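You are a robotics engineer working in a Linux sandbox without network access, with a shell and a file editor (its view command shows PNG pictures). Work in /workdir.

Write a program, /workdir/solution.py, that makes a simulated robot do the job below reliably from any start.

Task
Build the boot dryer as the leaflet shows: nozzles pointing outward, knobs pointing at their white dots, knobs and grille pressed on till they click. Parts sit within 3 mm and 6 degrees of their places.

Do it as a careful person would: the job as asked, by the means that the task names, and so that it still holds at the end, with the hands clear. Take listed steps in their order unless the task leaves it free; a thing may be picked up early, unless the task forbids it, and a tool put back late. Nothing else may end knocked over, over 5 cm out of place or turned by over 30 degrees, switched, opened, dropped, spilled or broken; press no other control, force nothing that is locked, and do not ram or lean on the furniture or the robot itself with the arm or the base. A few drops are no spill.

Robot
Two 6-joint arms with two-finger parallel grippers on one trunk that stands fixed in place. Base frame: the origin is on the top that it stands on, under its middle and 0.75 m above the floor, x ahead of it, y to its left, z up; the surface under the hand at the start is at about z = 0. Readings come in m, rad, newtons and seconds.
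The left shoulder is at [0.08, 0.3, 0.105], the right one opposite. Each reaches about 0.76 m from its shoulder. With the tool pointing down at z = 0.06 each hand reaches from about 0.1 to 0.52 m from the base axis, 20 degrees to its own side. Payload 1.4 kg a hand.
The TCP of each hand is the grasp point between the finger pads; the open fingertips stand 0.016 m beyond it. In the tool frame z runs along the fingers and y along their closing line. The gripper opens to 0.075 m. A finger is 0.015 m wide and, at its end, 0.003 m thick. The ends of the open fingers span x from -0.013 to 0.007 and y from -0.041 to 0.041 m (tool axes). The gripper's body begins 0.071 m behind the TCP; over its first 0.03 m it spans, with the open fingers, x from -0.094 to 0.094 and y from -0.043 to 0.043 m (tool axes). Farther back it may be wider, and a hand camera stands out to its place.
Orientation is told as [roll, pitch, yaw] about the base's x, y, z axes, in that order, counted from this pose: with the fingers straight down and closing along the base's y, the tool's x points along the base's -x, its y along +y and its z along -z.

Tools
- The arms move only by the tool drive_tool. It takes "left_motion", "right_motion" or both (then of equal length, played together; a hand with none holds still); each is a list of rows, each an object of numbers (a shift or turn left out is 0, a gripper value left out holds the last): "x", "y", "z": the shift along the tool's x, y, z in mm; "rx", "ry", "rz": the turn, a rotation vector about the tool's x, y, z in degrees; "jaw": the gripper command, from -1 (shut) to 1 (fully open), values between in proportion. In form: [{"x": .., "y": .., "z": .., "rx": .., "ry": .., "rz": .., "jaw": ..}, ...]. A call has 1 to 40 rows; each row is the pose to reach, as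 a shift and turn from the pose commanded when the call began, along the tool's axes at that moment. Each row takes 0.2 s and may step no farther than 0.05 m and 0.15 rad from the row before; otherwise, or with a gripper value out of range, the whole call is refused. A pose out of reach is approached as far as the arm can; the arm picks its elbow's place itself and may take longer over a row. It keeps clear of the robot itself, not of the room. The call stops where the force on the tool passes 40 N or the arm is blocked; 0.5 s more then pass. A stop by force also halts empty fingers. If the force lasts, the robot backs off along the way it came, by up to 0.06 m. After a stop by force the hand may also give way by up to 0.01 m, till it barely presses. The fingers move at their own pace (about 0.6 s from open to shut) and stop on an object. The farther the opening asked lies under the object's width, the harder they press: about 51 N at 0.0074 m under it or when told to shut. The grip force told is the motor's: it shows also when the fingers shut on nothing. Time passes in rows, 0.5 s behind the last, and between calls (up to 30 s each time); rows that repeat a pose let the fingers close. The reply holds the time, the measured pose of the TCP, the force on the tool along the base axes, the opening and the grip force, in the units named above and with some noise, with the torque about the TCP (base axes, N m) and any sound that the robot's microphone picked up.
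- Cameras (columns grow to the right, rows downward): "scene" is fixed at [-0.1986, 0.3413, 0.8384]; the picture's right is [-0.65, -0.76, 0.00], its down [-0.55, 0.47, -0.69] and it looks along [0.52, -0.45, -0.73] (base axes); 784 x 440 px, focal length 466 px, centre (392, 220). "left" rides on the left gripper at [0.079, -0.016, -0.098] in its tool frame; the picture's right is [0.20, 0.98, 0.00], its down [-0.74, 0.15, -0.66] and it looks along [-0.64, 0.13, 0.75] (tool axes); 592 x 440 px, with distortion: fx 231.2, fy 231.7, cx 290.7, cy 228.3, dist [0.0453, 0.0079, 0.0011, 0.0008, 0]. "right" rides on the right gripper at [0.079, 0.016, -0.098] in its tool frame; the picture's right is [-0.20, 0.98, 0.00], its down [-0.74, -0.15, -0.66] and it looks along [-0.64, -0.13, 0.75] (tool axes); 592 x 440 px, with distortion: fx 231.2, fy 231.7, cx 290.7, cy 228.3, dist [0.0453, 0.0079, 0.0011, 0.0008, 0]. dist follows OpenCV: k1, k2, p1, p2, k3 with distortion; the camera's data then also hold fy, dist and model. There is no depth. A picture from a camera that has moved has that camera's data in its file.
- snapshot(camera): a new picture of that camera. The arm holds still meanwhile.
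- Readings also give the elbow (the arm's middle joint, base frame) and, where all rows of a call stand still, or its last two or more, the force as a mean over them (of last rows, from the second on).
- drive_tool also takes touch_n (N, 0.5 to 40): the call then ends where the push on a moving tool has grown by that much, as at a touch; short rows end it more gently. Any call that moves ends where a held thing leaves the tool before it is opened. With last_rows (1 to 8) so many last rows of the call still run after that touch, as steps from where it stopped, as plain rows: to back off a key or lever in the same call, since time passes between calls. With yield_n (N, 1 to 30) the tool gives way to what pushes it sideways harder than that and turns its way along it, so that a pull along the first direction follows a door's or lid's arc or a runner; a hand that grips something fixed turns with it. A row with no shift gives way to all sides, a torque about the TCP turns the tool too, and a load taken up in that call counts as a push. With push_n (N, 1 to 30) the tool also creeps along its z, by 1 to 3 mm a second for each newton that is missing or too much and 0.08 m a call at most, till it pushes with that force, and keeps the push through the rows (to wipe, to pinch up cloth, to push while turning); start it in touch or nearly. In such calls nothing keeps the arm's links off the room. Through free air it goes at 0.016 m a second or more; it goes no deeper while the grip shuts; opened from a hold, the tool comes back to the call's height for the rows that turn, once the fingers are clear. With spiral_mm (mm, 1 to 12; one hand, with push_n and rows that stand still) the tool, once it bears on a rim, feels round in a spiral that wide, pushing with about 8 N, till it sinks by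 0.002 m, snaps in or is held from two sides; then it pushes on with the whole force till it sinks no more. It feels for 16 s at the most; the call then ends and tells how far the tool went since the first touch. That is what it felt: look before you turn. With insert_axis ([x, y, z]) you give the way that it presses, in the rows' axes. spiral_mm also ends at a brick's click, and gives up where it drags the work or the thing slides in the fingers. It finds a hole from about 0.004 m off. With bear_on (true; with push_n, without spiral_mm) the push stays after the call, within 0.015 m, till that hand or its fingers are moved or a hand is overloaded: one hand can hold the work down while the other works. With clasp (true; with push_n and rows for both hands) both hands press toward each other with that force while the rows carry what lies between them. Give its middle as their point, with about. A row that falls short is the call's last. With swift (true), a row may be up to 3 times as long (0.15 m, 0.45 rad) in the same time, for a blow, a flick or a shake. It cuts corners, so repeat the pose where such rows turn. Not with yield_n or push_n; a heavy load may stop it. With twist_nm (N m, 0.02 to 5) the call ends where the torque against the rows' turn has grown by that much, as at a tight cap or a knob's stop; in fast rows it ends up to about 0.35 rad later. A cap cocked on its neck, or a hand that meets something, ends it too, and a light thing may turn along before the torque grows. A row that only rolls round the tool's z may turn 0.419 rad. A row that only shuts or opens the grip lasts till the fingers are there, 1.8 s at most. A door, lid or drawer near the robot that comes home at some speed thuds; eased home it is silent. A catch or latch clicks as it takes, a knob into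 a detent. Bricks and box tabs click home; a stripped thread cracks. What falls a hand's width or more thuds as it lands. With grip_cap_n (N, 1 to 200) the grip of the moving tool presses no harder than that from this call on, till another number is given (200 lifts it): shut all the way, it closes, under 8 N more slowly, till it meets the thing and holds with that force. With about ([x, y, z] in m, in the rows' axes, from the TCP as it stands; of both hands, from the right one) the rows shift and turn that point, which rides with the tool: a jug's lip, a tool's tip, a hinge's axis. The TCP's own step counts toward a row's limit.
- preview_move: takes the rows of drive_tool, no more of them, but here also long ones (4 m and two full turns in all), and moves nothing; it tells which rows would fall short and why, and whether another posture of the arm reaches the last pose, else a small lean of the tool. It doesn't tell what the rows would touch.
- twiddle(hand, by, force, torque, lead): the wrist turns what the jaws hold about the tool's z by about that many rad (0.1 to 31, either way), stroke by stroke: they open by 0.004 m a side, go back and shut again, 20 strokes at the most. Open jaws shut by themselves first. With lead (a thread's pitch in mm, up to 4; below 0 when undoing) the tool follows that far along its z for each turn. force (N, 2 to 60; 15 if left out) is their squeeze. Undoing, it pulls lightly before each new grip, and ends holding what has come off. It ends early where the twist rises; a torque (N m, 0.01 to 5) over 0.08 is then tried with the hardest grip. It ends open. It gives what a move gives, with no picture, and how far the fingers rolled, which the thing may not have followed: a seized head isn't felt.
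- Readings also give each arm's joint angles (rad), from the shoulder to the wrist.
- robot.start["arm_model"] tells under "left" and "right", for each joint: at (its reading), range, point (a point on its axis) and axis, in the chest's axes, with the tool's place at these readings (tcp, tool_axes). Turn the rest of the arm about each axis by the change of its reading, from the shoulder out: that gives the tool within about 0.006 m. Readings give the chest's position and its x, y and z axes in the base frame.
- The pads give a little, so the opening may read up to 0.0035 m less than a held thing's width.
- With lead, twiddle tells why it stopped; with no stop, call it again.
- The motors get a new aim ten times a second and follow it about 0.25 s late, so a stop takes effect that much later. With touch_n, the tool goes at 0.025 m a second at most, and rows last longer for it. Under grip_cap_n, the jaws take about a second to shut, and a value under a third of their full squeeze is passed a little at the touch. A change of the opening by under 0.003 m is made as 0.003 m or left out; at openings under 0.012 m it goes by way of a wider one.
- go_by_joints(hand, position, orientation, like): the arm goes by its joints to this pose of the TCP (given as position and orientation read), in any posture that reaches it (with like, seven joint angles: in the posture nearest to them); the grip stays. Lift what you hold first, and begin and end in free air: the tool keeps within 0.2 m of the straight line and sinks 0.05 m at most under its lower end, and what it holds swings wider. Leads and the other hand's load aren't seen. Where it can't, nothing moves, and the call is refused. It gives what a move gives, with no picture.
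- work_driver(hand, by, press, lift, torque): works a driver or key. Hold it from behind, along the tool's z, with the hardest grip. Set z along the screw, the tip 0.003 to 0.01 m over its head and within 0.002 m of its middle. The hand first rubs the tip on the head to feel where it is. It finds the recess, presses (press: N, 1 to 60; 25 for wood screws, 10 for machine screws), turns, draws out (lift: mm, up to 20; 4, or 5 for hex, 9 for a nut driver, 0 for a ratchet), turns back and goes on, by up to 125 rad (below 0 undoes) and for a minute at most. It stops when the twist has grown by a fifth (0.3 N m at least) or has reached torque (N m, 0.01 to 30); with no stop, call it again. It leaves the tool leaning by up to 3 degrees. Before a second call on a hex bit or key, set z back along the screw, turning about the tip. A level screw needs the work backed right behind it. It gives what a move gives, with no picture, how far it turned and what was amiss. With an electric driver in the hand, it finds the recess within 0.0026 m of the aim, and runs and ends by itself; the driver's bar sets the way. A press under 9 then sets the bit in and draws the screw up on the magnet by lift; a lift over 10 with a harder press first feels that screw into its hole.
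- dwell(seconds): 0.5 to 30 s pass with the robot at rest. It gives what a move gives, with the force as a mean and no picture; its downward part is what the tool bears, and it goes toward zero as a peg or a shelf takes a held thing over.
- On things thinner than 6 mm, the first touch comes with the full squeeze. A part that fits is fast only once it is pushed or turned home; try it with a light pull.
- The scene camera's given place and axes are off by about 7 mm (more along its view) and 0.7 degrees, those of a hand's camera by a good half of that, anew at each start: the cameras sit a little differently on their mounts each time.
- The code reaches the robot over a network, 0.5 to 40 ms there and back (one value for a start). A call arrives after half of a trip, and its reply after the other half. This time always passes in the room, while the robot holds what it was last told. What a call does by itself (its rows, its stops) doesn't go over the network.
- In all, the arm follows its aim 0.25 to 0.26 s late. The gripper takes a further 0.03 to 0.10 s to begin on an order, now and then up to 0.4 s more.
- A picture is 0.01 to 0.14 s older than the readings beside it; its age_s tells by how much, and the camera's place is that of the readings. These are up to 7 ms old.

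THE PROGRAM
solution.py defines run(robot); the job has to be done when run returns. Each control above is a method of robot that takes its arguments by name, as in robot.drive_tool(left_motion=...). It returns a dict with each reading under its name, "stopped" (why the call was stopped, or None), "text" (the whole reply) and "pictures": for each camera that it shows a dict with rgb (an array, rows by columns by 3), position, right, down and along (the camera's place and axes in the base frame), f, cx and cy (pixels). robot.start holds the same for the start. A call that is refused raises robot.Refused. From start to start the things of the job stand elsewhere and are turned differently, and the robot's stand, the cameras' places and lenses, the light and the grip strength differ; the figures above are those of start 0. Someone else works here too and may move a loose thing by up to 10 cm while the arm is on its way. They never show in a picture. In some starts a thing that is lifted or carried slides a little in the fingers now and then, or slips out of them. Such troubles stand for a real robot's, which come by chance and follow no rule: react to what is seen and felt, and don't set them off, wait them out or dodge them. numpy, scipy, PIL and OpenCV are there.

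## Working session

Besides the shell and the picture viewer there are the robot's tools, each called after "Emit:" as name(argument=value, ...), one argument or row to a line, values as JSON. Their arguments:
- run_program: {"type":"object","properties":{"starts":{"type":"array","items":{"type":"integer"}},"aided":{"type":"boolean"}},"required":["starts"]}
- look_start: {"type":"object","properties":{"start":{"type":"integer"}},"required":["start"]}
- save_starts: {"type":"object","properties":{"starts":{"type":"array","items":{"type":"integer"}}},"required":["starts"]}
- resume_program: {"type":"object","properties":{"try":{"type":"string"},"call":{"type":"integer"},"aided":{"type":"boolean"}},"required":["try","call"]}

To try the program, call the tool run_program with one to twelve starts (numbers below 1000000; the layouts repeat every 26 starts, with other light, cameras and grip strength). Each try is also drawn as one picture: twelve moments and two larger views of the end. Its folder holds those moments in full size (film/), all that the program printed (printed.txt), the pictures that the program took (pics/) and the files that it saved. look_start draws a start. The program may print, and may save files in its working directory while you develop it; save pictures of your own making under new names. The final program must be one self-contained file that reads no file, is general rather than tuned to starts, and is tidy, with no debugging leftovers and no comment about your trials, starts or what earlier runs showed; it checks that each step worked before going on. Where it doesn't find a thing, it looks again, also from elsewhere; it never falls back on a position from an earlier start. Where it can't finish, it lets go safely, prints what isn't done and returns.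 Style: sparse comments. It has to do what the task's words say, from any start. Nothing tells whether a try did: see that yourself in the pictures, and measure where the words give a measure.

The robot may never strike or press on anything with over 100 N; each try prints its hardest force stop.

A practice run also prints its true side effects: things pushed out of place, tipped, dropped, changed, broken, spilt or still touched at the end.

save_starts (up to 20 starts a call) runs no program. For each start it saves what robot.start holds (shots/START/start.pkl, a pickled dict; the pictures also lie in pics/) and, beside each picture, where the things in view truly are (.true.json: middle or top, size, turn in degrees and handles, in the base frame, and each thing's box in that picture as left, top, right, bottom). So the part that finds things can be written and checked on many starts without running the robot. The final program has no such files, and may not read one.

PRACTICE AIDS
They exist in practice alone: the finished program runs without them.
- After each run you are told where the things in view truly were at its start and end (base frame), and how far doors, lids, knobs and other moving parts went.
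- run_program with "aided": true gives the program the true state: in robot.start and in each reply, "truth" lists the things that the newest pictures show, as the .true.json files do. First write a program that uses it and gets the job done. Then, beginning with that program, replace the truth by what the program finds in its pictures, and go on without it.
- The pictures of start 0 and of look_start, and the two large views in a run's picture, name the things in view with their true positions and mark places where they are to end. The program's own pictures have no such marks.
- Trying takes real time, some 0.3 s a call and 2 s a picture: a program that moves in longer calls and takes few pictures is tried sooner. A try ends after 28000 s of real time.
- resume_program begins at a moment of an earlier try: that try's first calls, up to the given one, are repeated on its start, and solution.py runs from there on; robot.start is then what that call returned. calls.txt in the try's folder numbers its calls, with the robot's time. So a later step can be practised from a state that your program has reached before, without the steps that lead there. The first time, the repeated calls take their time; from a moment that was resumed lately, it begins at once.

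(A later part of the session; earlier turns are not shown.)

```bash
cd /workdir; cat src/00_head.py src/10_shapes.py src/20_vision.py
```

```text
"""Builds the boot dryer from its loose parts.

The hand cameras calibrate the arms on the dryer's base. Each part is then found, gripped, measured
in the fingers, lined up over its place, pushed home and checked by fitting its shape to the pictures.
Lengths are in metres, angles in radians, poses are 4 x 4 matrices in the robot's base frame.
"""
import copy
import itertools
from dataclasses import dataclass
from functools import cached_property, lru_cache
from types import SimpleNamespace

import cv2
import numpy as np
from scipy.interpolate import BPoly
from scipy.spatial import ConvexHull
from scipy.spatial.transform import Rotation

MM = 0.001
DEG = np.pi / 180
X, Y, Z = np.eye(3)


class Failed(Exception):
    pass


# ---------------------------------------------------------------- geometry

def norm(v):
    return np.linalg.norm(v, axis=-1)


def unit(v):
    return v / np.maximum(norm(v), 1e-12)[..., None]


def wrap(angle, period=2 * np.pi):
    return (angle + period / 2) % period - period / 2


def shift(p):
    p = np.asarray(p, float)
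    T = np.tile(np.eye(4), p.shape[:-1] + (1, 1))
    T[..., :3, 3] = p
    return T


def turn(axis, angle):
    angle = np.asarray(angle, float)
    T = np.tile(np.eye(4), angle.shape + (1, 1))
    i, j = (axis + 1) % 3, (axis + 2) % 3
    T[..., i, i] = T[..., j, j] = np.cos(angle)
    T[..., j, i] = np.sin(angle)
    T[..., i, j] = -np.sin(angle)
    return T


def standing(x, y, yaw=0.0, z=0.0):
    return shift([x, y, z]) @ turn(2, yaw)


def inv(T):
    out = np.zeros_like(T)
    out[..., :3, :3] = np.swapaxes(T[..., :3, :3], -1, -2)
    out[..., :3, 3] = -np.einsum('...ji,...j->...i', T[..., :3, :3], T[..., :3, 3])
    out[..., 3, 3] = 1
    return out


def apply(T, points):
    return points @ np.swapaxes(T[..., :3, :3], -1, -2) + T[..., None, :3, 3]


def from_twist(x):
    T = shift(x[:3])
    T[:3, :3] = Rotation.from_rotvec(x[3:]).as_matrix()
    return T


def to_twist(T):
    return np.r_[T[:3, 3], Rotation.from_matrix(T[:3, :3]).as_rotvec()]


def adjoint(T):
    R = T[:3, :3]
    return np.block([[R, np.cross(T[:3, 3], R.T).T], [np.zeros((3, 3)), R]])


def heading(T):
    return np.arctan2(T[..., 1, 0], T[..., 0, 0])


def lean(T):
    return np.arccos(np.clip(T[..., 2, 2], -1, 1))


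def circle(n):
    a = (np.arange(n) + 0.5) * 2 * np.pi / n
    return np.c_[np.cos(a), np.sin(a), np.zeros(n)]


def grid(*axes):
    return np.stack(np.meshgrid(*axes, indexing='ij'), -1)


def between(a, b, n):
    return np.linspace(a, b, 2 * n + 1)[1::2]


# ---------------------------------------------------------------- arm kinematics

DOWN = np.diag([-1.0, 1, -1, 1])
SHOULDER = {'left': shift([0.06, 0.3, 0.105]), 'right': shift([0.06, -0.3, 0.105])}
JOINT_AXES = (2, 1, 1, 1, 0, 2)
LINKS = shift([[0, 0, 0], [0.02, 0, 0], [0, 0, 0.264], [-0.06, 0, 0.245], [0, 0, 0.074], [0, 0, 0]])
FLANGE = shift([0.044, 0, 0.1663])
RANGE = {hand: np.array([[low, -1.53, 0.04, -1.535, -1.535, -2.055], [high, 2.05, 3.05, 1.535, 1.535, 2.055]])
         for hand, low, high in (('left', -3.0, 2.55), ('right', -2.55, 3.0))}
MOUNT = {
    hand: from_twist(np.r_[0.0786, 0.0162 * side, -0.0975, Rotation.from_matrix(
        [[-0.2029 * side, -0.7384, -0.6431], [0.9792, -0.1531 * side, -0.1332 * side],
         [0, -0.6567, 0.7542]]).as_rotvec()])
    for hand, side in (('left', -1), ('right', 1))}


def chain(root, q):
    """Frames of the six joints and of the tool, for one posture or many."""
    frames, T = [], root
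    for k, axis in enumerate(JOINT_AXES):
        T = T @ LINKS[k] @ turn(axis, q[..., k])
        frames.append(T)
    return frames + [T @ FLANGE]


def joint_twists(back, frames):
    """Per radian of each joint, the twist of the frame whose inverse is back."""
    return np.array([adjoint(back @ T)[:, 3 + axis] for T, axis in zip(frames, JOINT_AXES)]).T


def solve_joints(root, tool):
    """The elbow-up posture for a tool pose; NaN where it is out of reach."""
    wrist = inv(root) @ tool @ inv(FLANGE)
    x, y, z = np.moveaxis(wrist[..., :3, 3], -1, 0)
    swing = np.arctan2(y, x)
    M = turn(2, -swing) @ wrist
    tip = np.arcsin(np.clip(-M[..., 1, 2], -1, 1))
    pitch = (np.arctan2(M[..., 0, 2], M[..., 2, 2]) + 0.5) % (2 * np.pi) - 0.5
    roll = heading(inv(turn(1, pitch) @ turn(0, tip)) @ M)
    r = np.hypot(x, y) - 0.02 - 0.074 * np.sin(pitch)
    h = z - 0.074 * np.cos(pitch)
    a, b = 0.264, np.hypot(0.06, 0.245)
    c = (r * r + h * h - a * a - b * b) / (2 * a * b)
    bend = np.arccos(np.where(np.abs(c) < 1, c, np.nan))
    lift = np.arctan2(r, h) - np.arctan2(b * np.sin(bend), a + b * np.cos(bend))
    elbow = bend + np.arctan2(0.06, 0.245)
    return np.stack([swing, lift, elbow, pitch - lift - elbow, tip, roll], -1)


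def joint_room(hand, q):
    """Least distance from a joint limit or from a stretched elbow."""
    low, high = RANGE[hand]
    return np.nan_to_num(np.minimum(np.minimum(q - low, high - q).min(-1), (q[..., 2] - 0.5) / 3), nan=-1.0)


def in_range(hand, q, margin):
    return np.clip(q, RANGE[hand][0] + margin, RANGE[hand][1] - margin)


def pointing(position, yaw, tilt):
    """A tool pose whose fingers lean by tilt from straight down toward the heading yaw."""
    return shift(position) @ turn(2, yaw) @ turn(1, -np.asarray(tilt)) @ DOWN


# ---------------------------------------------------------------- shapes

def slab(low, high, corner=0.0):
    """A block: its pose, its half sizes and the radius of its four upright corners."""
    return shift(np.add(low, high) / 2), np.subtract(high, low) / 2, corner


def post(a, b, radius):
    T = shift(np.add(a, b) / 2)
    T[:3, :3] = Rotation.align_vectors([np.subtract(b, a)], [Z])[0].as_matrix()
    return T, np.array([radius, radius, norm(np.subtract(b, a)) / 2]), radius


def distance(blocks, points, reach=0.08):
    """Signed distance from each point to the nearest block, at most reach."""
    flat = points.reshape(-1, 3).T.astype(np.float32)
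    out = np.full(flat.shape[1], reach)
    for T, half, corner in blocks if flat.size else ():
        size = np.abs(T[:3, :3]) @ half + reach
        near = np.flatnonzero((np.abs(flat - T[:3, 3:].astype(np.float32)) < size[:, None]).all(0))
        if len(near):
            x, y, z = np.abs(T[:3, :3].T @ (flat[:, near] - T[:3, 3:])) - (half - [corner, corner, 0])[:, None]
            side = np.hypot(x.clip(0), y.clip(0)) + np.maximum(x, y).clip(None, 0) - corner
            gap = np.hypot(side.clip(0), z.clip(0)) + np.maximum(side, z).clip(None, 0)
            out[near] = np.minimum(out[near], gap)
    return out.reshape(points.shape[:-1])


class Shape:
    """A thing's edges, its curved outlines, the convex solids that hide things and the blocks that bound it.

    Built in millimetres. A line's sign is +1 where its outer side is the brighter one, -1 where it is
    the darker one and 0 where either may be; it shows only from the side that `face` points to.
    A line with a fillet is a rounded right-angled corner.
    """

    def __init__(self):
        self.lines, self.sweeps, self.solids, self.blocks = [], [], [], []
        self.colour = None

    def line(self, points, tangent, outward, sign=0, face=(0, 0, 0), fillet=0):
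        tangent, outward, face = (np.broadcast_to(np.array(v, float), points.shape) for v in (tangent, outward, face))
        sign, fillet = np.full((2, len(points)), [[sign], [fillet * MM]])
        self.lines.append((points * MM, unit(tangent), unit(outward), sign, face, fillet))

    def segment(self, a, b, outward, n, sign=0, face=(0, 0, 0), fillet=0):
        self.line(between(a, b, n), np.subtract(b, a), outward, sign, face, fillet)

    def rim(self, r, z, up, n, fillet):
        """The rounded upper (up is +1) or lower (-1) end of an upright rod."""
        u = circle(n)
        self.line(u * r + z * Z, np.cross(Z, u), u + up * Z, fillet=fillet)

    def ring(self, r, z, n, sign=0, side=0, at=(0, 0)):
        """A circle on a top face (side 0), or only its near (+1) or far (-1) half."""
        u = circle(n)
        self.line(u * r + [*at, z], np.cross(Z, u), u, sign, side * u if side else Z)

    def sweep(self, centres, axes, radii, slopes):
        self.sweeps.append((centres * MM, axes, radii * MM, slopes))

    def solid(self, corners):
        corners = np.asarray(corners, float) * MM
        self.solids.append((corners, np.unique(ConvexHull(corners).equations.round(7), axis=0)))

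    def rod(self, r, z0, z1, n, at=(0, 0), r1=None):
        r1 = r1 or r
        self.sweep(between([*at, z0], [*at, z1], n), np.tile(Z, (n, 1)), between(r, r1, n),
                   np.full(n, (r1 - r) / (z1 - z0)))
        self.solid(np.r_[circle(16) * r + [*at, z0], circle(16) * r1 + [*at, z1]])
        self.blocks.append(post(np.array([*at, z0]) * MM, np.array([*at, z1]) * MM, r * MM))

    def can(self, r, height, top, foot, n, m, r1=None):
        """A rod from the ground up, with fillets at its top and its foot."""
        self.rod(r, 0, height, n, r1=r1)
        self.rim(r1 or r, height, 1, m, top)
        self.rim(r, 0, -1, m, foot)

    def box(self, hx, hy, z0, z1, top, foot, side, n):
        for k, (j, z, fillet) in itertools.product((1, -1), ((1, z1, top), (-1, z0, foot))):
            self.segment((2 - hx, k * hy, z), (hx - 2, k * hy, z), (0, k, j), n, fillet=fillet)
            self.segment((k * hx, 2 - hy, z), (k * hx, hy - 2, z), (k, 0, j), n // 3, fillet=fillet)
            self.segment((k * hx, j * hy, z0 + 2), (k * hx, j * hy, z1 - 2), (k, j, 0), n, fillet=side)
        self.solid(list(itertools.product((hx, -hx), (hy, -hy), (z0, z1))))
        self.blocks.append(slab(np.array([-hx, -hy, z0]) * MM, np.array([hx, hy, z1]) * MM))

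    def finish(self):
        self.lines = [np.concatenate(column) for column in zip(*self.lines)]
        self.sweeps = [np.concatenate(column) for column in zip(*self.sweeps)]
        self.corners = np.concatenate([corners for corners, _ in self.solids])
        self.middle = (self.corners.min(0) + self.corners.max(0)) / 2
        return self

    def blocks_at(self, pose):
        return [(pose @ T, half, corner) for T, half, corner in self.blocks]

    def probes(self, scale=1.0, grow=0.0):
        """Points all over the shape's blocks, shrunk or grown."""
        ring = np.r_[circle(8), [0 * Z]]
        return np.concatenate([apply(T, ((ring if corner else np.sign(ring)) + k * Z) * (half * scale + grow))
                               for T, half, corner in self.blocks
                               for k in np.linspace(-1, 1, 2 + int(half[2] / 0.015))])

    def edges(self, eye):
        """Edge points as seen from eye, their normals across the line of sight, signs and visibility."""
        points, tangent, outward, sign, face, fillet = self.lines
        ray = unit(points - eye)
        normal = np.cross(ray, tangent)
        shown = ((face * ray).sum(1) <= 0) & (norm(normal) > 0.12)
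        normal = unit(normal) * np.where((normal * outward).sum(1) < 0, -1, 1)[:, None]
        points = points + fillet[:, None] * (normal - np.sqrt(2) * outward)
        shown &= (fillet == 0) | ((normal * outward).sum(1) > np.sqrt(0.5))
        if self.sweeps:
            centres, axes, radii, slopes = self.sweeps
            along = ((eye - centres) * axes).sum(1)
            across = eye - centres - along[:, None] * axes
            c = ((radii + slopes * along) / np.maximum(norm(across), 1e-6)).clip(-1, 1)[:, None]
            for k in (1, -1):
                u = c * unit(across) + k * np.sqrt(1 - c * c) * np.cross(axes, unit(across))
                points = np.r_[points, centres + radii[:, None] * u]
                normal = np.r_[normal, unit(u - slopes[:, None] * axes)]
                shown = np.r_[shown, np.abs(c[:, 0]) < 0.97]
                sign = np.r_[sign, 0 * radii]
        return points, normal, sign, shown

    def hides(self, eye, points, grow=-0.7 * MM):
        hidden = np.zeros(len(points), bool)
        for _, planes in self.solids:
            rate = (points - eye) @ planes[:, :3].T
            t = -(planes[:, :3] @ eye + planes[:, 3] - grow) / np.where(np.abs(rate) < 1e-12, 1e-12, rate)
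            hidden |= np.where(rate < 0, t, 0).max(1) < np.where(rate < 0, 1, t).min(1).clip(None, 1)
        return hidden


DECK, SPIGOT_TOP = 49.8, 84
SPIGOTS = [(68.2, 85.2), (68.2, -85.2), (-68, 85.2), (-68, -85.2)]
WELL_X, SLOT_X, HEAT_X, TIMER_X = 30.1, 97, -37.7, -91.9


def dryer_shape(r=15.3, vent=11.65, bar=1.2, well=24.25, lip=55.85, wall=26.9, sx=7.45, sy=20.8, edge=1.05):
    s = Shape()
    hx, hy, corner = 120, 135, 22.3
    for z, inset, side in ((DECK - 0.4, 0.4, -1), (DECK - edge, 0.2, 1), (4.1, 0, 1)):
        for k, u in enumerate(np.split(circle(24), 4)):
            centre = [(hx - corner) * (1, -1, -1, 1)[k], (hy - corner) * (1, 1, -1, -1)[k], z]
            s.line(u * (corner - inset) + centre, np.cross(Z, u), u, 0, side * u)
        for k in (1, -1):
            x, y = k * (hx - inset), k * (hy - inset)
            s.segment((x, corner - hy, z), (x, hy - corner, z), k * X, 30, 0, side * k * X)
            s.segment((corner - hx, y, z), (hx - corner, y, z), k * Y, 26, 0, side * k * Y)
    rim = circle(16) * corner + np.sign(circle(16)) * [hx - corner, hy - corner, 0]
    s.solid(np.r_[rim + 4.1 * Z, rim + (DECK - 0.4) * Z])
    s.blocks.append(slab(np.array([-hx, -hy, 0]) * MM, np.array([hx, hy, DECK]) * MM, corner * MM))
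    s.blocks.append(post(WELL_X * MM * X, np.array([WELL_X, 0, 56]) * MM, 27 * MM))
    for x, y in SPIGOTS:
        s.rod(r, DECK, SPIGOT_TOP - 1.5, 8, (x, y))
        s.ring(r, DECK, 24, side=1, at=(x, y))
        s.ring(vent, SPIGOT_TOP, 24, 1, at=(x, y))
        for a, b in itertools.product((X, -X), (Y, -Y)):
            for out, run in ((a, b), (b, a)):
                start = np.array([x, y, SPIGOT_TOP]) + bar * out
                s.segment(start + 3 * run, start + 10 * run, out, 2, -1, Z)
    s.ring(well, lip, 48, 1, at=(WELL_X, 0))
    s.ring(wall, DECK, 40, side=1, at=(WELL_X, 0))
    for k in (1, -1):
        s.segment((SLOT_X + k * sx, -18, DECK), (SLOT_X + k * sx, 18, DECK), k * X, 10, 1, Z)
        s.segment((SLOT_X - 5, k * sy, DECK), (SLOT_X + 5, k * sy, DECK), k * Y, 4, 1, Z)
    for x in (HEAT_X, TIMER_X):
        s.ring(3.04, DECK, 16, -1, at=(x, 23))
        s.ring(2.6, 57, 8, -1, at=(x, 0))
    return s.finish()


def tube_shape(height, r, step, length=19.85, spigot=15.45, ledge=1.1, foot=0.1, top=3.7, vent=11.55):
    s = Shape()
    shoulder = height - length
    s.can(r, shoulder, ledge, foot, int(height // 6), 40)
    s.ring(step, shoulder, 40, side=1)
    s.rod(spigot, shoulder, height - 1.5, 5)
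    s.rim(spigot, height, 1, 32, top)
    s.ring(vent, height, 24, 1)
    return s.finish()


def cup_shape(wall=12.9, top=0.1, foot=1.4, inner=27.7, hub=20.16, hole=15.8):
    s = Shape()
    s.can(30, wall, top, foot, 4, 56)
    s.ring(inner, wall, 48, 1)
    s.ring(hub, 14, 40, -1)
    s.ring(hole, 14, 40, 1)
    s.solid(np.r_[circle(16) * hub, circle(16) * hub + 14 * Z])
< truncated lines 366-386 >
...p=2.7, foot=1, side=0.1):
    s = Shape()
    s.box(hx, hy, 0, height, top, foot, side, 15)
    return s.finish()


def knob_shape(r, r1, end, top=2.6, foot=0.2, height=18.5, start=1.6, half=1.75, level=18.2):
    s = Shape()
    s.can(r, height, top, foot, 6, 32, r1)
    for k in (1, -1):
        s.segment((start + 1, k * half, level), (end - 1, k * half, level), k * Y, 8, -1, Z)
    s.segment((start, -0.5, level), (start, 0.5, level), -X, 1, -1, Z)
    return s.finish()


def nozzle_shape(spine, mouth, radii=(18.45, 17.2, 20.05, 11.27), collar=32, foot=0.3, r=18.72):
    """A collar and a spout that follows a cubic Bezier curve; spine holds x and z of its last three points."""
    s = Shape()
    s.rod(r, 0, collar, 8)
    s.rim(r, 0, -1, 40, foot)
    curve = BPoly(np.c_[np.insert([(0, collar), *spine], 1, 0, 1), radii][:, None], [0, 1])

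    def stations(t):
        value, speed = curve(t), curve(t, 1)
        return value[:, :3], unit(speed[:, :3]), value[:, 3], speed[:, 3] / norm(speed[:, :3])

    s.sweep(*stations(between(0, 1, 18)))
    centres, axes, radii, _ = stations(np.linspace(0, 1, 5))
    spokes = [circle(24) @ [np.cross(Y, axis), Y, axis] for axis in axes]
    rings = [centre + r * u for centre, r, u in zip(centres, radii, spokes)]
    for k in range(4):
        s.solid(np.r_[rings[k], rings[k + 1]])
        s.blocks.append(post(centres[k] * MM, centres[k + 1] * MM, radii[k:k + 2].mean() * MM))
    out, tangent = spokes[-1], np.cross(axes[-1], spokes[-1])
    s.line(rings[-1], tangent, out + axes[-1], fillet=0.1)
    if mouth:
        s.line(centres[-1] + mouth * out, tangent, out, 1, axes[-1])
    return s.finish()


def leaflet_shape(half=206, length=295, tip=28 * DEG):
    s = Shape()
    top = length * np.array([np.sin(tip), 0, np.cos(tip)])
    s.segment(-half * Y, half * Y, -top, 40)
    s.segment(top - half * Y, top + half * Y, top, 20)
    for k in (1, -1):
        s.segment(k * half * Y, top + k * half * Y, k * Y, 25)
    s.solid([a + k * half * Y for a in (0 * top, top, top * [1, 0, 0]) for k in (1, -1)])
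    T, size, corner = slab(np.array([0, -half, 0]) * MM, np.array([20, half, length]) * MM)
    s.blocks.append((turn(1, tip) @ T, size, corner))
    return s.finish()


def finger_shape(side):
    """One finger in the tool frame with the jaws shut; side is the sign of its y."""
    s = Shape()
    tip = [(6, 0, 16), (2, 0, 16), (6, 3, 16), (2, 3, 16)]
    knee = [(6, 0, 3), (-10, 0, 6), (6, 5, 3), (-10, 5, 6)]
    root = [(10, 3, -60), (-68, 3, -48), (10, 24, -58), (-68, 24, -48)]
    plate = [(10, 3, -70), (-68, 3, -70), (10, 24, -70), (-68, 24, -70)]
    for lower, upper in ((tip, knee), (knee, root), (root, plate)):
        s.solid(np.array(lower + upper) * [1, side, 1])
    s.segment((6, 0, 0), (6, 0, 1), X, 1)
    return s.finish()


DRYER = dryer_shape()
LEAFLET = leaflet_shape()
FINGERS = {side: finger_shape(side) for side in (1, -1)}
PALM = Shape()
PALM.solid(list(itertools.product((13, -94), (55, -55), (-69, -110))))


# ---------------------------------------------------------------- pictures

# Log ratios of red and of blue to green, and log green, all relative to the table's wood; then their spreads.
COLOURS = {'wood': [(0, 0, -0.1), (0.035, 0.045, 0.35)],
           'black': [(-0.15, 0.27, -0.95), (0.06, 0.07, 0.35)],
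           'white': [(-0.17, 0.27, 0.15), (0.045, 0.05, 0.3)],
           'blue': [(-0.5, 0.68, -0.75), (0.17, 0.13, 0.4)],
           'green': [(-0.62, -0.05, -0.3), (0.16, 0.1, 0.3)],
           'orange': [(0.54, -0.46, -0.47), (0.08, 0.22, 0.35)],
           'brown': [(0.25, -0.06, -0.54), (0.05, 0.045, 0.3)],
           'red': [(0.8, 0.19, -0.85), (0.2, 0.08, 0.4)]}
GREYS, WARM = ('black', 'white', 'green'), ('orange', 'brown', 'red')
LABEL = {name: k for k, name in enumerate([*COLOURS, 'other', 'unseen'])}


class View:
    """A picture with its lens: `image` has heightened colours, `free` marks usable pixels, `pose` is calibrated."""

    def __init__(self, camera, picture):
        self.camera = camera
        self.rgb = picture['rgb']
        plain = self.smooth()
        self.image = 2.5 * plain - 1.5 * plain.mean(2, keepdims=True)
        self.focal = np.array([picture['f'], picture.get('fy', picture['f'])])
        self.centre = np.array([picture['cx'], picture['cy']]) - 0.5
        self.dist = np.array(picture.get('dist', np.zeros(5)), float)
        self.read = shift(picture['position'])
        axes = np.array([picture['right'], picture['down'], picture['along']]).T
        self.read[:3, :3] = Rotation.from_matrix(axes).as_matrix()
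        self.pose, self.q, self.way = self.read, None, None
        self.free, self.masks = np.ones(self.rgb.shape[:2], np.uint8), {}

    def smooth(self):
        return cv2.GaussianBlur(self.rgb.astype(np.float32), (0, 0), 0.7)

    @cached_property
    def labels(self):
        """The colour that each pixel has."""
        red, green, blue = np.moveaxis(np.log(self.smooth() + 6), 2, 0)
        tone = np.array([red - green, blue - green, green])
        wood = (np.abs(tone[0] - 0.25) < 0.15) & (np.abs(tone[1] + 0.45) < 0.25)
        tone -= np.median(tone[:, wood], 1)[:, None, None] if wood.any() else 0
        cost = [sum(((layer - m) / s) ** 2 + 2 * np.log(s) for layer, m, s in zip(tone, mean, spread))
                for mean, spread in COLOURS.values()]
        labels = np.argmin(cost + [np.zeros_like(red)], 0).astype(np.uint8)
        return np.where(self.free, labels, LABEL['unseen']).astype(np.uint8)

    def may_be(self, colour):
        """For each pixel, whether a thing of this colour could look like that."""
        if colour not in self.masks:
            family = GREYS if colour in GREYS else WARM if colour in WARM else (colour,)
            unlike = np.isin(self.labels, [LABEL[other] for other in COLOURS if other not in family])
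            self.masks[colour] = (~unlike).astype(np.uint8) * 255
        return self.masks[colour]

    def lookup(self, image, points, outside):
        """The values of an image at points in the room."""
        seen = apply(inv(self.pose), points)
        u, v = np.moveaxis(np.rint(self.pixels(seen)).astype(int), -1, 0)
        h, w = image.shape
        inside = (seen[..., 2] > 0.02) & (u >= 0) & (u < w) & (v >= 0) & (v < h)
        return np.where(inside, image[v.clip(0, h - 1), u.clip(0, w - 1)], outside)

    def pixels(self, points):
        depth = np.maximum(points[..., 2], 1e-3)
        x, y = (points[..., 0] / depth).clip(-3, 3), (points[..., 1] / depth).clip(-3, 3)
        k1, k2, p1, p2, k3 = self.dist
        r2 = x * x + y * y
        k = 1 + r2 * (k1 + r2 * (k2 + r2 * k3))
        return np.stack([x * k + 2 * p1 * x * y + p2 * (r2 + 2 * x * x),
                         y * k + p1 * (r2 + 2 * y * y) + 2 * p2 * x * y], -1) * self.focal + self.centre

    def usable(self, uv):
        h, w = self.free.shape
        u, v = np.moveaxis(np.rint(uv).astype(int), -1, 0)
        return (u > 2) & (u < w - 3) & (v > 3) & (v < h - 3) & (self.free[v.clip(0, h - 1), u.clip(0, w - 1)] > 0)

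    def on_screen(self, points, normals):
        """Pixels of edge points, their normals in the picture, and pixels per metre along these."""
        uv = self.pixels(points)
        tangent = unit(self.pixels(points + 1e-4 * np.cross(normals, unit(points))) - uv)
        across = np.c_[tangent[:, 1], -tangent[:, 0]]
        scale = ((self.pixels(points + 1e-4 * normals) - uv) * across).sum(1) / 1e-4
        return uv, across * np.sign(scale)[:, None], np.abs(scale)

    def paint(self, canvas, shape, T, value):
        """Fills the outline of a shape at pose T in the camera's frame."""
        for corners, _ in shape.solids:
            points = apply(T, corners)
            if points[:, 2].min() > 0.005:
                hull = cv2.convexHull(np.rint(self.pixels(points) * 8).astype(np.int32))
                cv2.fillConvexPoly(canvas, hull, value, shift=3)


def sample(image, uv):
    uv = uv.astype(np.float32)
    return cv2.remap(image, uv[..., 0], uv[..., 1], cv2.INTER_LINEAR, borderMode=cv2.BORDER_REPLICATE)


def find_steps(view, uv, across, sign, reach, colour):
    """Offset and weight of the likeliest step along each short line; outlines have the colour on their inside."""
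    if not len(uv):
        return np.zeros(0), np.zeros(0)
    k = np.arange(-reach - 1.5, reach + 1.6, 0.5)
    line = uv[:, None] + k[:, None] * across[:, None]
    beside = np.c_[-across[:, 1], across[:, 0]][:, None]
    profile = sum(sample(view.image, line + j * beside) for j in (-1, 0, 1)) / 3
    step, k = profile[:, 4:] - profile[:, :-4], k[2:-2]
    size = np.where(sign[:, None] == 0, np.sqrt((step ** 2).mean(2)), np.maximum(step.mean(2) * sign[:, None], 0))
    mid = size[:, 1:-1]
    peak = 1.0 * ((mid >= size[:, :-2]) & (mid > size[:, 2:]))
    if colour:
        inside = sample(view.may_be(colour), line[:, 3:-3] - 2.2 * across[:, None]) / 255
        peak *= np.where(sign[:, None] == 0, 0.2 + 0.8 * inside, 1)
    each, best = np.arange(len(uv)), (peak * mid / (mid + 12) * np.exp(-0.5 * (k[1:-1] / reach) ** 2)).argmax(1)
    a, b, c = (size[each, best + j] for j in range(3))
    offset = k[best + 1] + 0.25 * (a - c) / np.minimum(a - 2 * b + c, -1e-6)
    return offset, peak[each, best] * (b > 3) * b ** 2 / (b ** 2 + 100)


def visible_edges(view, shape, T, blockers=()):
    eye = inv(T)[:3, 3]
    points, normals, sign, shown = shape.edges(eye)
    seen = apply(T, points)
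    keep = np.flatnonzero(shown & (seen[:, 2] > 0.03) & view.usable(view.pixels(seen)))
    keep = keep[~shape.hides(eye, points[keep])]
    for other, pose in blockers:
        back = inv(pose)
        keep = keep[~other.hides(back[:3, 3], apply(back, seen[keep]), 1 * MM)]
    return seen[keep], normals[keep] @ T[:3, :3].T, sign[keep], keep


class Edges:
    """A shape's edges at pose T in the camera's frame, matched to the picture within reach pixels.

    A small twist x of the shape in the camera's frame should make `rows @ x` equal `offset`.
    """

    def __init__(self, view, shape, T, reach, blockers=()):
        points, normals, sign, self.index = visible_edges(view, shape, T, blockers)
        self.uv, across, scale = view.on_screen(points, normals)
        self.offset, self.weight = find_steps(view, self.uv, across, sign, reach, shape.colour)
        self.rows = np.c_[normals, np.cross(points, normals)] * scale[:, None]
        self.hits = (self.weight * np.exp(-0.5 * (self.offset / 0.8) ** 2)).sum()


@dataclass
class Fit:
    pose: np.ndarray
    information: np.ndarray
    hits: float
    count: int
    surprise: float

    @property
    def share(self):
        return self.hits / (self.count + 5)

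    @property
    def score(self):
        return self.hits - 0.35 * self.count - self.surprise


def fit(shape, pose, spread, sights, reaches=(6, 4, 3, 2, 2), start=np.zeros(6)):
    """Refines a pose on the edges in one or more pictures, beginning a twist away from it.

    spread is the covariance of a twist in the shape's own frame. Each sight is a view, the transform from
    the pose's frame to its camera, and the (shape, pose in that camera) pairs that may be in the way.
    """
    prior, total, pose = np.linalg.inv(spread), start, pose @ from_twist(start)
    for reach in reaches:
        found = [Edges(view, shape, T @ pose, reach, blockers) for view, T, blockers in sights]
        rows = np.concatenate([e.rows @ adjoint(T @ pose) for e, (_, T, _) in zip(found, sights)])
        offset = np.concatenate([e.offset for e in found])
        weight = np.concatenate([e.weight for e in found])
        x = np.zeros(6)
        for scale in reach / np.array([1.5, 2.5, 3.5, 4]):
            w = weight / (1 + ((offset - rows @ x) / scale) ** 2) ** 2 / max(scale, 1) ** 2
            information = rows.T @ (rows * w[:, None])
            x = np.linalg.solve(information + prior, rows.T @ (w * offset) - prior @ total)
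        pose, total = pose @ from_twist(x), total + x
    found = [Edges(view, shape, T @ pose, 2, blockers) for view, T, blockers in sights]
    hits, count = sum(e.hits for e in found), sum(len(e.offset) for e in found)
    return Fit(pose, information, hits, count, total @ prior @ total)


@lru_cache(1)
def edge_maps(view):
    """How well each pixel matches an edge of each of 16 directions: signed ones first, then either sign."""
    smooth = cv2.GaussianBlur(np.log(np.maximum(view.image.mean(2), 0) + 20), (0, 0), 1.2)
    gx, gy = cv2.Sobel(smooth, cv2.CV_32F, 1, 0) / 8, cv2.Sobel(smooth, cv2.CV_32F, 0, 1) / 8
    size = np.hypot(gx, gy) + 1e-6
    gain = size / (size + 0.02) * (view.free > 0)
    maps = []
    for dx, dy, _ in turn(2, np.arange(16) * np.pi / 8)[:, :3, 0].tolist():
        match = np.maximum((gx * dx + gy * dy) / size, 0) ** 2
        maps.append(cv2.GaussianBlur(cv2.dilate(match * match * match * gain, np.ones((3, 3))), (0, 0), 1.5))
    maps = np.pad((255 * np.array(maps)).astype(np.uint8), ((0, 0), (1, 1), (1, 1)))
    return np.r_[maps, np.maximum(maps, np.roll(maps, 8, 0))]


def best_guesses(view, shape, T, twists, count, blockers=()):
    """Of many small twists of a shape at pose T in the camera's frame, those that fit best and differ."""
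    points, normals, sign, _ = visible_edges(view, shape, T, blockers)
    if len(points) < 8:
        return twists[:1]
    some = slice(None, None, 1 + len(points) // 200)
    points, normals, sign = points[some], normals[some], sign[some]
    across = view.on_screen(points, normals)[1]
    layer = np.rint(np.arctan2(across[:, 1], across[:, 0]) * 8 / np.pi + 8 * (sign < 0)).astype(int) % 16
    moves = shift(twists[:, :3])
    moves[:, :3, :3] = Rotation.from_rotvec(twists[:, 3:]).as_matrix()
    uv = view.pixels(apply(T @ moves @ inv(T), points))
    u, v = np.moveaxis(np.rint(uv).astype(int) + 1, -1, 0)
    maps = edge_maps(view)
    score = maps[layer + 16 * (sign == 0), v.clip(0, maps.shape[1] - 1), u.clip(0, maps.shape[2] - 1)].mean(1)
    chosen = []
    for _ in range(count):
        chosen.append(score.argmax())
        score[norm(uv[:, ::8] - uv[chosen[-1], ::8]).mean(1) < 5] = -1
    return twists[chosen]


def search_fit(shape, view, T, spread, rng, blockers=()):
    """Fits a shape near pose T in the camera's frame, from several starts where that pose is unsure."""
    starts, reaches = [np.zeros(6)], [(5, 3, 2, 2)]
    if np.sqrt(spread.diagonal()[:3].max()) * view.focal[0] / norm(T[:3, 3]) > 2:
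        twists = rng.multivariate_normal(np.zeros(6), 1.5 * spread, 4000)
        starts += list(best_guesses(view, shape, T, twists, 5, blockers))
        reaches = [(8, 6, 4, 3, 2, 2), (4, 3, 2, 2)]
    return max((fit(shape, T, 4 * spread, [(view, np.eye(4), blockers)], reach, start)
                for start in starts for reach in reaches), key=lambda found: found.score)


def spread_of(position, tilt, yaw):
    return np.diag(np.r_[np.broadcast_to(position, 3), tilt, tilt, yaw] ** 2)
```

```bash
cd /workdir; sed -n 188,218p src/10_shapes.py; cat src/30_calibration.py src/40_arm.py src/50_space.py
```

```text
    s = Shape()
    s.can(30, wall, top, foot, 4, 56)
    s.ring(inner, wall, 48, 1)
    s.ring(hub, 14, 40, -1)
    s.ring(hole, 14, 40, 1)
    s.solid(np.r_[circle(16) * hub, circle(16) * hub + 14 * Z])
    return s.finish()


def grille_shape(r=29.87, height=21.6, top=2.5, foot=0.4, first=24.15, pitch=5.51, width=2.54):
    s = Shape()
    s.can(r, height, top, foot, 6, 56)
    for k in range(3):
        s.ring(first - k * pitch, height, 24, 1)
        s.ring(first - k * pitch - width, height, 24, -1)
    return s.finish()


def filter_shape(r=23.9, disc=12.4, top=0.5, foot=2.8, green=20.8, level=12.2, hx=16, hy=3, fin=1):
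    s = Shape()
    s.can(r, disc, top, foot, 3, 48)
    s.ring(green, level, 40, 1)
    s.box(hx, hy, level, 28, fin, 0.1, fin, 6)
    return s.finish()


def cedar_shape(hx=20, hy=6.85, height=45, top=2.7, foot=1, side=0.1):
    s = Shape()
    s.box(hx, hy, 0, height, top, foot, side, 15)
    return s.finish()



# ---------------------------------------------------------------- calibration

class Calibration:
    """The dryer's place and all that the readings get wrong, estimated from pictures of the dryer.

    The state holds the dryer's x, y and yaw, the scene camera's error and, for each arm, the error of its
    foot, its joint offsets, the error of its camera's mount, its joints' sag and their backlash.
    """

    ARM = np.r_[[0.025] * 3, [0.01] * 3, [0.04] * 6, [0.004] * 3, [0.006] * 3,
                0, 0.002, 0.003, 0.01, 0.015, 0, [0.002] * 6] + 1e-6
    START = {'scene': 3, 'left': 9, 'right': 39}
    JITTER = spread_of(0.3 * MM, 0.0015, 0.0015)

    def __init__(self):
        self.x = np.r_[0.3, np.zeros(68)]
        self.cov = np.diag(np.r_[0.1, 0.2, 0.3, [0.007] * 3, [0.01] * 3, self.ARM, self.ARM] ** 2)
        for hand, root in SHOULDER.items():
            self.trust(hand, solve_joints(root, pointing(root[:3, 3] + [0.35, 0, 0.02], 0, 0)), 0.003)
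        self.prior = self.x.copy(), self.cov.copy()
        self.samples = []

    def trust(self, hand, q, error):
        """Takes the fingertips' read position at a posture to be right within an error."""
        *frames, tool = chain(SHOULDER[hand], q)
        back, J = inv(tool), np.zeros((3, len(self.x)))
        J[:, self.START[hand]:][:, :12] = np.c_[adjoint(back @ SHOULDER[hand]), joint_twists(back, frames)][:3]
        self.cov -= self.cov @ J.T @ np.linalg.solve(J @ self.cov @ J.T + error ** 2 * np.eye(3), J @ self.cov)

    @property
    def dryer(self):
        return standing(*self.x[:3])

    def terms(self, hand):
        return self.x[self.START[hand]:][:30].reshape(5, 6)

    def root(self, hand):
        return SHOULDER[hand] @ from_twist(self.terms(hand)[0])

    def mount(self, hand):
        return from_twist(self.terms(hand)[2]) @ MOUNT[hand]

    @staticmethod
    def load(q):
        """Roughly the torque that the arm's weight puts on each joint."""
        upper, fore = q[..., 1], q[..., 1] + q[..., 2]
        hand = fore + q[..., 3]
        wrist = 0.8 * np.sin(hand) + 1.6 * np.sin(hand) * np.cos(q[..., 4])
        elbow = wrist + 5 * np.sin(fore - 0.24)
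        none = np.zeros_like(upper)
        return np.stack([none, elbow + 8.4 * np.sin(upper), elbow, wrist, -1.6 * np.cos(hand) * np.sin(q[..., 4]),
                         none], -1)

    def frames(self, hand, q, way=0):
        _, offset, _, sag, lash = self.terms(hand)
        return chain(self.root(hand), q + offset + sag * self.load(q) + lash * way)

    def tool(self, hand, q, way=0):
        return self.frames(hand, q, way)[-1]

    def joints(self, hand, tool):
        """The readings at which the tool truly has this pose."""
        _, offset, _, sag, _ = self.terms(hand)
        q = solve_joints(self.root(hand), tool) - offset
        return q - sag * self.load(q)

    def camera(self, view):
        """The camera's pose, and the twists of the world in it per unit of each state."""
        J = np.zeros((6, len(self.x)))
        k = self.START[view.camera]
        if view.camera == 'scene':
            J[:, k:k + 6] = -np.eye(6)
            return view.read @ from_twist(self.x[k:k + 6]), J
        frames = self.frames(view.camera, view.q, view.way)
        pose = frames[-1] @ self.mount(view.camera)
        back = inv(pose)
        axes = joint_twists(back, frames)
        J[:, k:k + 30] = -np.hstack([adjoint(back @ self.root(view.camera)), axes, adjoint(back @ frames[-1]),
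                                     axes * self.load(view.q), axes * view.way])
        return pose, J

    def expect(self, view, pose, on_dryer=False):
        """A thing's pose in the camera, the derivative of its twist by the state, and the arm's jitter."""
        camera, J = self.camera(view)
        T = inv(camera) @ pose
        J = adjoint(inv(T)) @ J
        if on_dryer:
            J[:, :3] = adjoint(inv(pose) @ shift(self.dryer[:3, 3]))[:, [0, 1, 5]]
        A = adjoint(inv(T) @ shift(0.12 * Z))
        return T, J, A @ self.JITTER @ A.T

    def doubt(self, hand, q):
        """How unsure the dryer's pose would be in a picture from this posture."""
        _, J, jitter = self.expect(SimpleNamespace(camera=hand, q=q, way=0), self.dryer, True)
        return np.linalg.slogdet(J @ self.cov @ J.T + jitter)[1]

    def add(self, view, measured, information):
        """Takes in the dryer's pose as fitted in a camera's frame."""
        camera = SimpleNamespace(camera=view.camera, read=view.read, q=view.q, way=view.way)
        self.samples.append((camera, measured, information))
        mean, cov = self.prior
        for _ in range(2):
            A = np.linalg.inv(cov)
            b = A @ (mean - self.x)
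            for view, measured, information in self.samples:
                T, J, jitter = self.expect(view, self.dryer, True)
                W = information @ np.linalg.inv(np.eye(6) + jitter @ information)
                A, b = A + J.T @ W @ J, b + J.T @ W @ to_twist(inv(T) @ measured)
            self.cov = np.linalg.inv(A)
            self.x = self.x + self.cov @ b

    def loosen(self, distance):
        """Allows for the dryer having slid by about this much."""
        self.cov = self.cov.copy()
        self.cov[:3, :3] += np.diag([1, 1, 25]) * distance ** 2
        self.prior, self.samples = (self.x.copy(), self.cov.copy()), []


# ---------------------------------------------------------------- motion

OPEN = 0.075
STIFFNESS = np.array([80, 80, 80, 10, 10, 10])
FRICTION = np.array([7, 15, 14, 17, 12, 12]) * 0.001


class Arm:
    """Drives one arm along joint paths, leading each joint by its friction."""

    def __init__(self, robot, hand, calibration):
        self.robot, self.hand, self.calibration = robot, hand, calibration
        self.way = np.zeros(6)
        self.q = None
        self.take(robot.start)
        self.aim, self.adrift = self.read, True

    def take(self, reply):
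        self.reply = reply
        self.read = shift(reply[self.hand + '_position'])
        self.read[:3, :3] = Rotation.from_euler('xyz', reply[self.hand + '_orientation']).as_matrix() @ DOWN[:3, :3]
        q = solve_joints(SHOULDER[self.hand], self.read)
        if self.q is not None:
            self.way = np.clip(self.way + (q - self.q) / 0.003, -1, 1)
        self.q = q
        self.gap = reply[self.hand + '_finger_gap']

    @property
    def tool(self):
        return self.calibration.tool(self.hand, self.q, self.way)

    @property
    def lead(self):
        """How far each joint's command is ahead of its reading."""
        return solve_joints(SHOULDER[self.hand], self.aim) - self.q

    def joints(self, tool):
        """The posture for a tool pose, as near as the joints' ranges allow."""
        return in_range(self.hand, self.calibration.joints(self.hand, tool), 0.02)

    def rows(self, poses, gap=None):
        rows = []
        for pose in poses:
            x = to_twist(inv(self.aim) @ pose) / np.repeat([MM, DEG], 3)
            rows.append(dict(zip(('x', 'y', 'z', 'rx', 'ry', 'rz'), x.tolist())))
            if gap is not None:
                rows[-1]['jaw'] = float(np.clip(2 * gap / OPEN - 1, -1, 1))
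        return {self.hand + '_motion': rows}

    def drive(self, poses, gap=None, **options):
        """Plays commanded poses; returns why the arm stopped early, if it did."""
        for k in range(0, len(poses), 40):
            part = poses[k:k + 40]
            self.take(self.robot.drive_tool(**self.rows(part, gap), **options))
            self.aim = part[-1]
            if self.reply['stopped'] or 'push_n' in options:
                self.aim, self.adrift = self.read, True
                return self.reply['stopped']
        return None

    def anchor(self):
        """Makes the commanded pose known again, with the hand in free air."""
        pose = chain(SHOULDER[self.hand], in_range(self.hand, self.q, 0.01))[-1]
        angles = Rotation.from_matrix((pose @ DOWN)[:3, :3]).as_euler('xyz')
        self.take(self.robot.go_by_joints(hand=self.hand, position=pose[:3, 3].tolist(), orientation=angles.tolist()))
        self.aim, self.adrift = pose, False

    def command(self, path, step, gap=None, **options):
        """Runs the commanded joints through the postures of path, step metres a row."""
        fine = densify(np.r_[[self.q + self.lead], in_range(self.hand, path, 0.004)], 0.01)
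        tools = chain(SHOULDER[self.hand], fine)[-1]
        turns = np.arccos(np.clip((np.einsum('nij,nij->n', tools[1:, :3, :3], tools[:-1, :3, :3]) - 1) / 2, -1, 1))
        cost = np.maximum(norm(np.diff(tools[:, :3, 3], axis=0)) / step, turns / min(0.135, 6 * step))
        cost = np.r_[0, np.cumsum(cost + 1e-9)]
        ease = [0.3, 0.65] if cost[-1] > 4 else []
        steps = np.r_[ease, np.ones(max(1, int(np.ceil(cost[-1] - 2 * sum(ease))))), ease[::-1]]
        marks = np.r_[np.cumsum(steps) / steps.sum(), 1] * cost[-1]
        rows = np.stack([np.interp(marks, cost, column) for column in fine.T], -1)
        return self.drive(chain(SHOULDER[self.hand], rows)[-1], gap, **options)

    def follow(self, path, step=0.035, gap=None, bias=0, **options):
        """Moves the joints themselves along path."""
        path = densify(np.r_[[self.q], path], 0.02)
        moves = np.diff(path, axis=0)
        moving = np.abs(path - path[0]).max(0) > 0.0012
        lead = FRICTION * np.clip(moves / (0.05 * np.abs(moves).max(1, keepdims=True) + 1e-9), -1, 1) * moving
        return self.command(np.r_[[path[0] + lead[0]], path[1:] + lead] + bias, step, gap, **options)

    def line_to(self, tool, step=0.012, **options):
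        """Moves the tool straight to a pose."""
        path = self.joints(straight(self.tool, tool))
        if np.isnan(path).any():
            raise Failed('a pose is out of reach')
        return self.follow(path[1:], step, **options)

    def miss(self, tool, point):
        """The way from a point that rides with the tool to where that pose would put it."""
        return (apply(tool, point[None]) - apply(self.tool, point[None]))[0]

    def settle(self, tool, point, within, tries=5):
        """Steps till the point misses by no more than a distance, or by twice that in height."""
        for _ in range(tries):
            askew = norm(to_twist(inv(tool) @ self.tool)[3:])
            if norm(self.miss(tool, point) * [1, 1, 0.5]) < within and askew < DEG:
                return True
            error = self.joints(tool) - self.joints(self.tool)
            way = np.sign(error) * (np.abs(error) > 0.0008)
            keep = (way == 0) | (way * self.lead > 0.6 * FRICTION)
            lead = np.where(keep, self.lead, 0.9 * way * FRICTION).clip(-2 * FRICTION, 2 * FRICTION)
            if np.isnan(error).any() or self.command([self.q + error * np.abs(way) + lead], 0.015):
                break
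        return False

    def bearing(self, point, force):
        """The lead of the joints that bears straight down with a point that rides with the tool."""
        *frames, tool = self.calibration.frames(self.hand, self.q)
        at = shift(apply(tool, point[None])[0])
        return -force * joint_twists(inv(at), frames)[2] / STIFFNESS

    def press(self, point, force):
        """Bears down, then lets up; tells what was heard."""
        lead = self.bearing(point, force)
        self.command([self.q + lead + np.clip(5 * lead, -FRICTION, FRICTION)], 0.006)
        heard = self.reply['text']
        self.command([self.q], 0.012)
        return heard + self.reply['text']

    def reaches(self, tools):
        """Whether the robot would let the hand go through these poses."""
        poses = chain(SHOULDER[self.hand], self.joints(np.array(tools)))[-1]
        return np.isfinite(poses).all() and 'fall short' not in self.robot.preview_move(**self.rows(poses))['text']

    def jaws(self, gap):
        self.drive([self.aim] * 2, gap)


def densify(path, step):
    pieces = [np.linspace(a, b, int(np.abs(b - a).max() / step) + 2)[1:] for a, b in zip(path, path[1:])]
    return np.concatenate([path[:1]] + pieces)


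def straight(a, b, step=0.008):
    x = to_twist(inv(a) @ b)
    n = int(max(norm(x[:3]) / step, norm(x[3:]) / (6 * step))) + 2
    return np.array([a @ from_twist(x * k) for k in np.linspace(0, 1, n)])


# ---------------------------------------------------------------- free space

def finger_balls(gap):
    """Balls (x, y, z, radius) that fill the fingers, in the tool frame."""
    balls = []
    for z in (14, 7, -2, -14, -29, -46, -62):
        r = min(1.7 + 0.145 * (16 - z), 11)
        near, far = 7.3 - 0.05 * z - r, max(1.02 * z - 18, -68) + r
        for x in np.linspace(near, far, 2 + int((near - far) / (2 * r + 6))):
            balls += [(x, side * (gap / MM / 2 + r), z, r) for side in (1, -1)]
    return np.array(balls) * MM


def hand_balls(hand, gap):
    y = MOUNT[hand][1, 3] / MM
    palm = [(x, k, -90, 20) for x in (-8, -42, -76) for k in (-30, 0, 30)]
    camera = [(82, y, -101, 21), (56, y, -112, 12), (32, y, -118, 14)]
    return np.r_[finger_balls(gap), np.array(palm + camera + [(-44, 0, -130, 38)]) * MM]


ARM_BALLS = {1: [(0, 0, 130, 45), (0, 0, 200, 45)],
             2: [(0, 0, 0, 52), (-55, 0, 20, 48), (-60, 0, 80, 42), (-60, 0, 135, 40), (-60, 0, 190, 40)],
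             3: [(0, 0, 0, 54), (-58, 0, 66, 46)], 4: [(0, 0, 0, 40)]}
TABLE = slab([-2, -2, -1], [2, 2, 0])
STAND = [post(0 * Z, 0.036 * Z, 0.037), post([0.02, 0, 0.05], [-0.25, 0, 0.75], 0.012)]
for y in (0.3, -0.3):
    STAND += [slab([0.038, y - 0.09, 0], [0.082, y + 0.09, 0.043]), post([0.063, y, 0], [0.063, y, 0.123], 0.044)]
KEEP_OFF = 0.017
TALLEST = 0.105


class Space:
    """The room that one arm has among a set of blocks, with its jaws at a gap and perhaps holding points."""

    def __init__(self, calibration, hand, blocks, gap, held=np.zeros((0, 3)), keep_off=KEEP_OFF):
        self.calibration, self.hand, self.blocks, self.keep_off = calibration, hand, blocks, keep_off
        self.tool_balls = np.r_[hand_balls(hand, gap), np.c_[held, np.zeros(len(held))]]

    def balls(self, frames):
        groups = [(frames[k], np.array(balls) * MM) for k, balls in ARM_BALLS.items()] + [(frames[-1], self.tool_balls)]
        return (np.concatenate([apply(T, balls[:, :3]) for T, balls in groups], -2),
                np.concatenate([balls[:, 3] for _, balls in groups]))

    def clearance(self, q):
        """Room to the blocks, and to where the robot, going by its readings, stops short of its stand or arm."""
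        centres, radii = self.balls(self.calibration.frames(self.hand, q))
        room = (distance(self.blocks, centres) - radii).min(-1)
        centres, _ = self.balls(chain(SHOULDER[self.hand], q))
        stand = (distance(STAND, centres[..., 2:, :], 0.1) - radii[2:]).min(-1)
        bulky = centres[..., np.isin(radii, (0.020, 0.021)), None, :]
        own = (norm(bulky - centres[..., None, :7, :]) - radii[:7] - 0.015).min((-1, -2))
        return np.minimum(room, np.minimum(stand, own) - self.keep_off)

    def height(self, q):
        """How far the hand and its load are over the table."""
        tool = self.calibration.tool(self.hand, q)
        return (apply(tool, self.tool_balls[:, :3])[..., 2] - self.tool_balls[:, 3]).min(-1)

    def route(self, start, goal):
        """Postures from start to goal with free straight joint moves between them, high over the table."""
        ends = np.array([start, goal])
        tools, rooms, heights = self.calibration.tool(self.hand, ends), self.clearance(ends), self.height(ends)
        lifted = self.calibration.joints(self.hand, shift(np.arange(1, 7)[:, None, None] * 0.025 * Z) @ tools)
        lifted = np.where(np.isnan(lifted), ends, in_range(self.hand, lifted, 0.05))
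        rng = np.random.default_rng(0)

        def free(q):
            away = self.calibration.tool(self.hand, q)[:, None, :3, 3] - tools[:, :3, 3]
            high = self.height(q) > np.minimum(TALLEST, (heights - 0.01 + 0.6 * norm(away[..., :2])).min(1))
            inside = joint_room(self.hand, q) > min(0.04, joint_room(self.hand, ends).min() - 0.001)
            return high & inside & (self.clearance(q) > np.minimum(margin, (rooms - 0.002 + 0.1 * norm(away)).min(1)))

        for margin in (0.018, 0.013, 0.008):
            path = find_way(ends, lifted, free, rng)
            if path is not None:
                return cut_corners(path, free)
        raise Failed('there is no free path')


def free_part(a, b, free):
    """The postures on the line from a to b up to the first that isn't free, and whether that is all of it."""
    line = densify(np.array([a, b]), 0.03)
    for k in range(1, len(line), 12):
        good = free(line[k:k + 12])
        if not good.all():
            return line[:k + good.argmin()], False
    return line, True


def find_way(ends, hints, free, rng):
    """Grows a tree of free moves from each end, first toward the hints, till the two meet."""
    trees = [[[end]] for end in ends]

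    def grow(tree, target):
        branch = min(tree, key=lambda branch: norm((branch[-1] - target) * [1, 1, 0.8, 0.5, 0.4, 0.25]))
        line, whole = free_part(branch[-1], target, free)
        if whole or len(line) > 4:
            branch = branch + [line[-1 if whole else -3]]
            tree.append(branch)
        return branch, whole

    for k in range(600):
        side = k % 2
        target = trees[side][rng.integers(len(trees[side]))][-1] + rng.normal(0, 0.6, 6) * rng.random() - [0, 0.1, 0, 0, 0, 0]
        known = len(trees[side])
        near, _ = grow(trees[side], hints[k // 2, side] if k < 2 * len(hints) else target)
        if len(trees[side]) > known:
            far, met = grow(trees[1 - side], near[-1])
            if met:
                return np.array(near + far[-2::-1])[::1 - 2 * side]
    return None


def cut_corners(path, free):
    """The postures after the first on a shorter way along a free path."""
    for _ in range(2):
        dense, kept = densify(path, 0.25), [0]
        while kept[-1] < len(dense) - 1:
            ahead = range(len(dense) - 1, kept[-1] + 1, -1)
            kept.append(next((k for k in ahead if free_part(dense[kept[-1]], dense[k], free)[1]), kept[-1] + 1))
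        path = dense[kept[::-1]]
    return path[1:]
```

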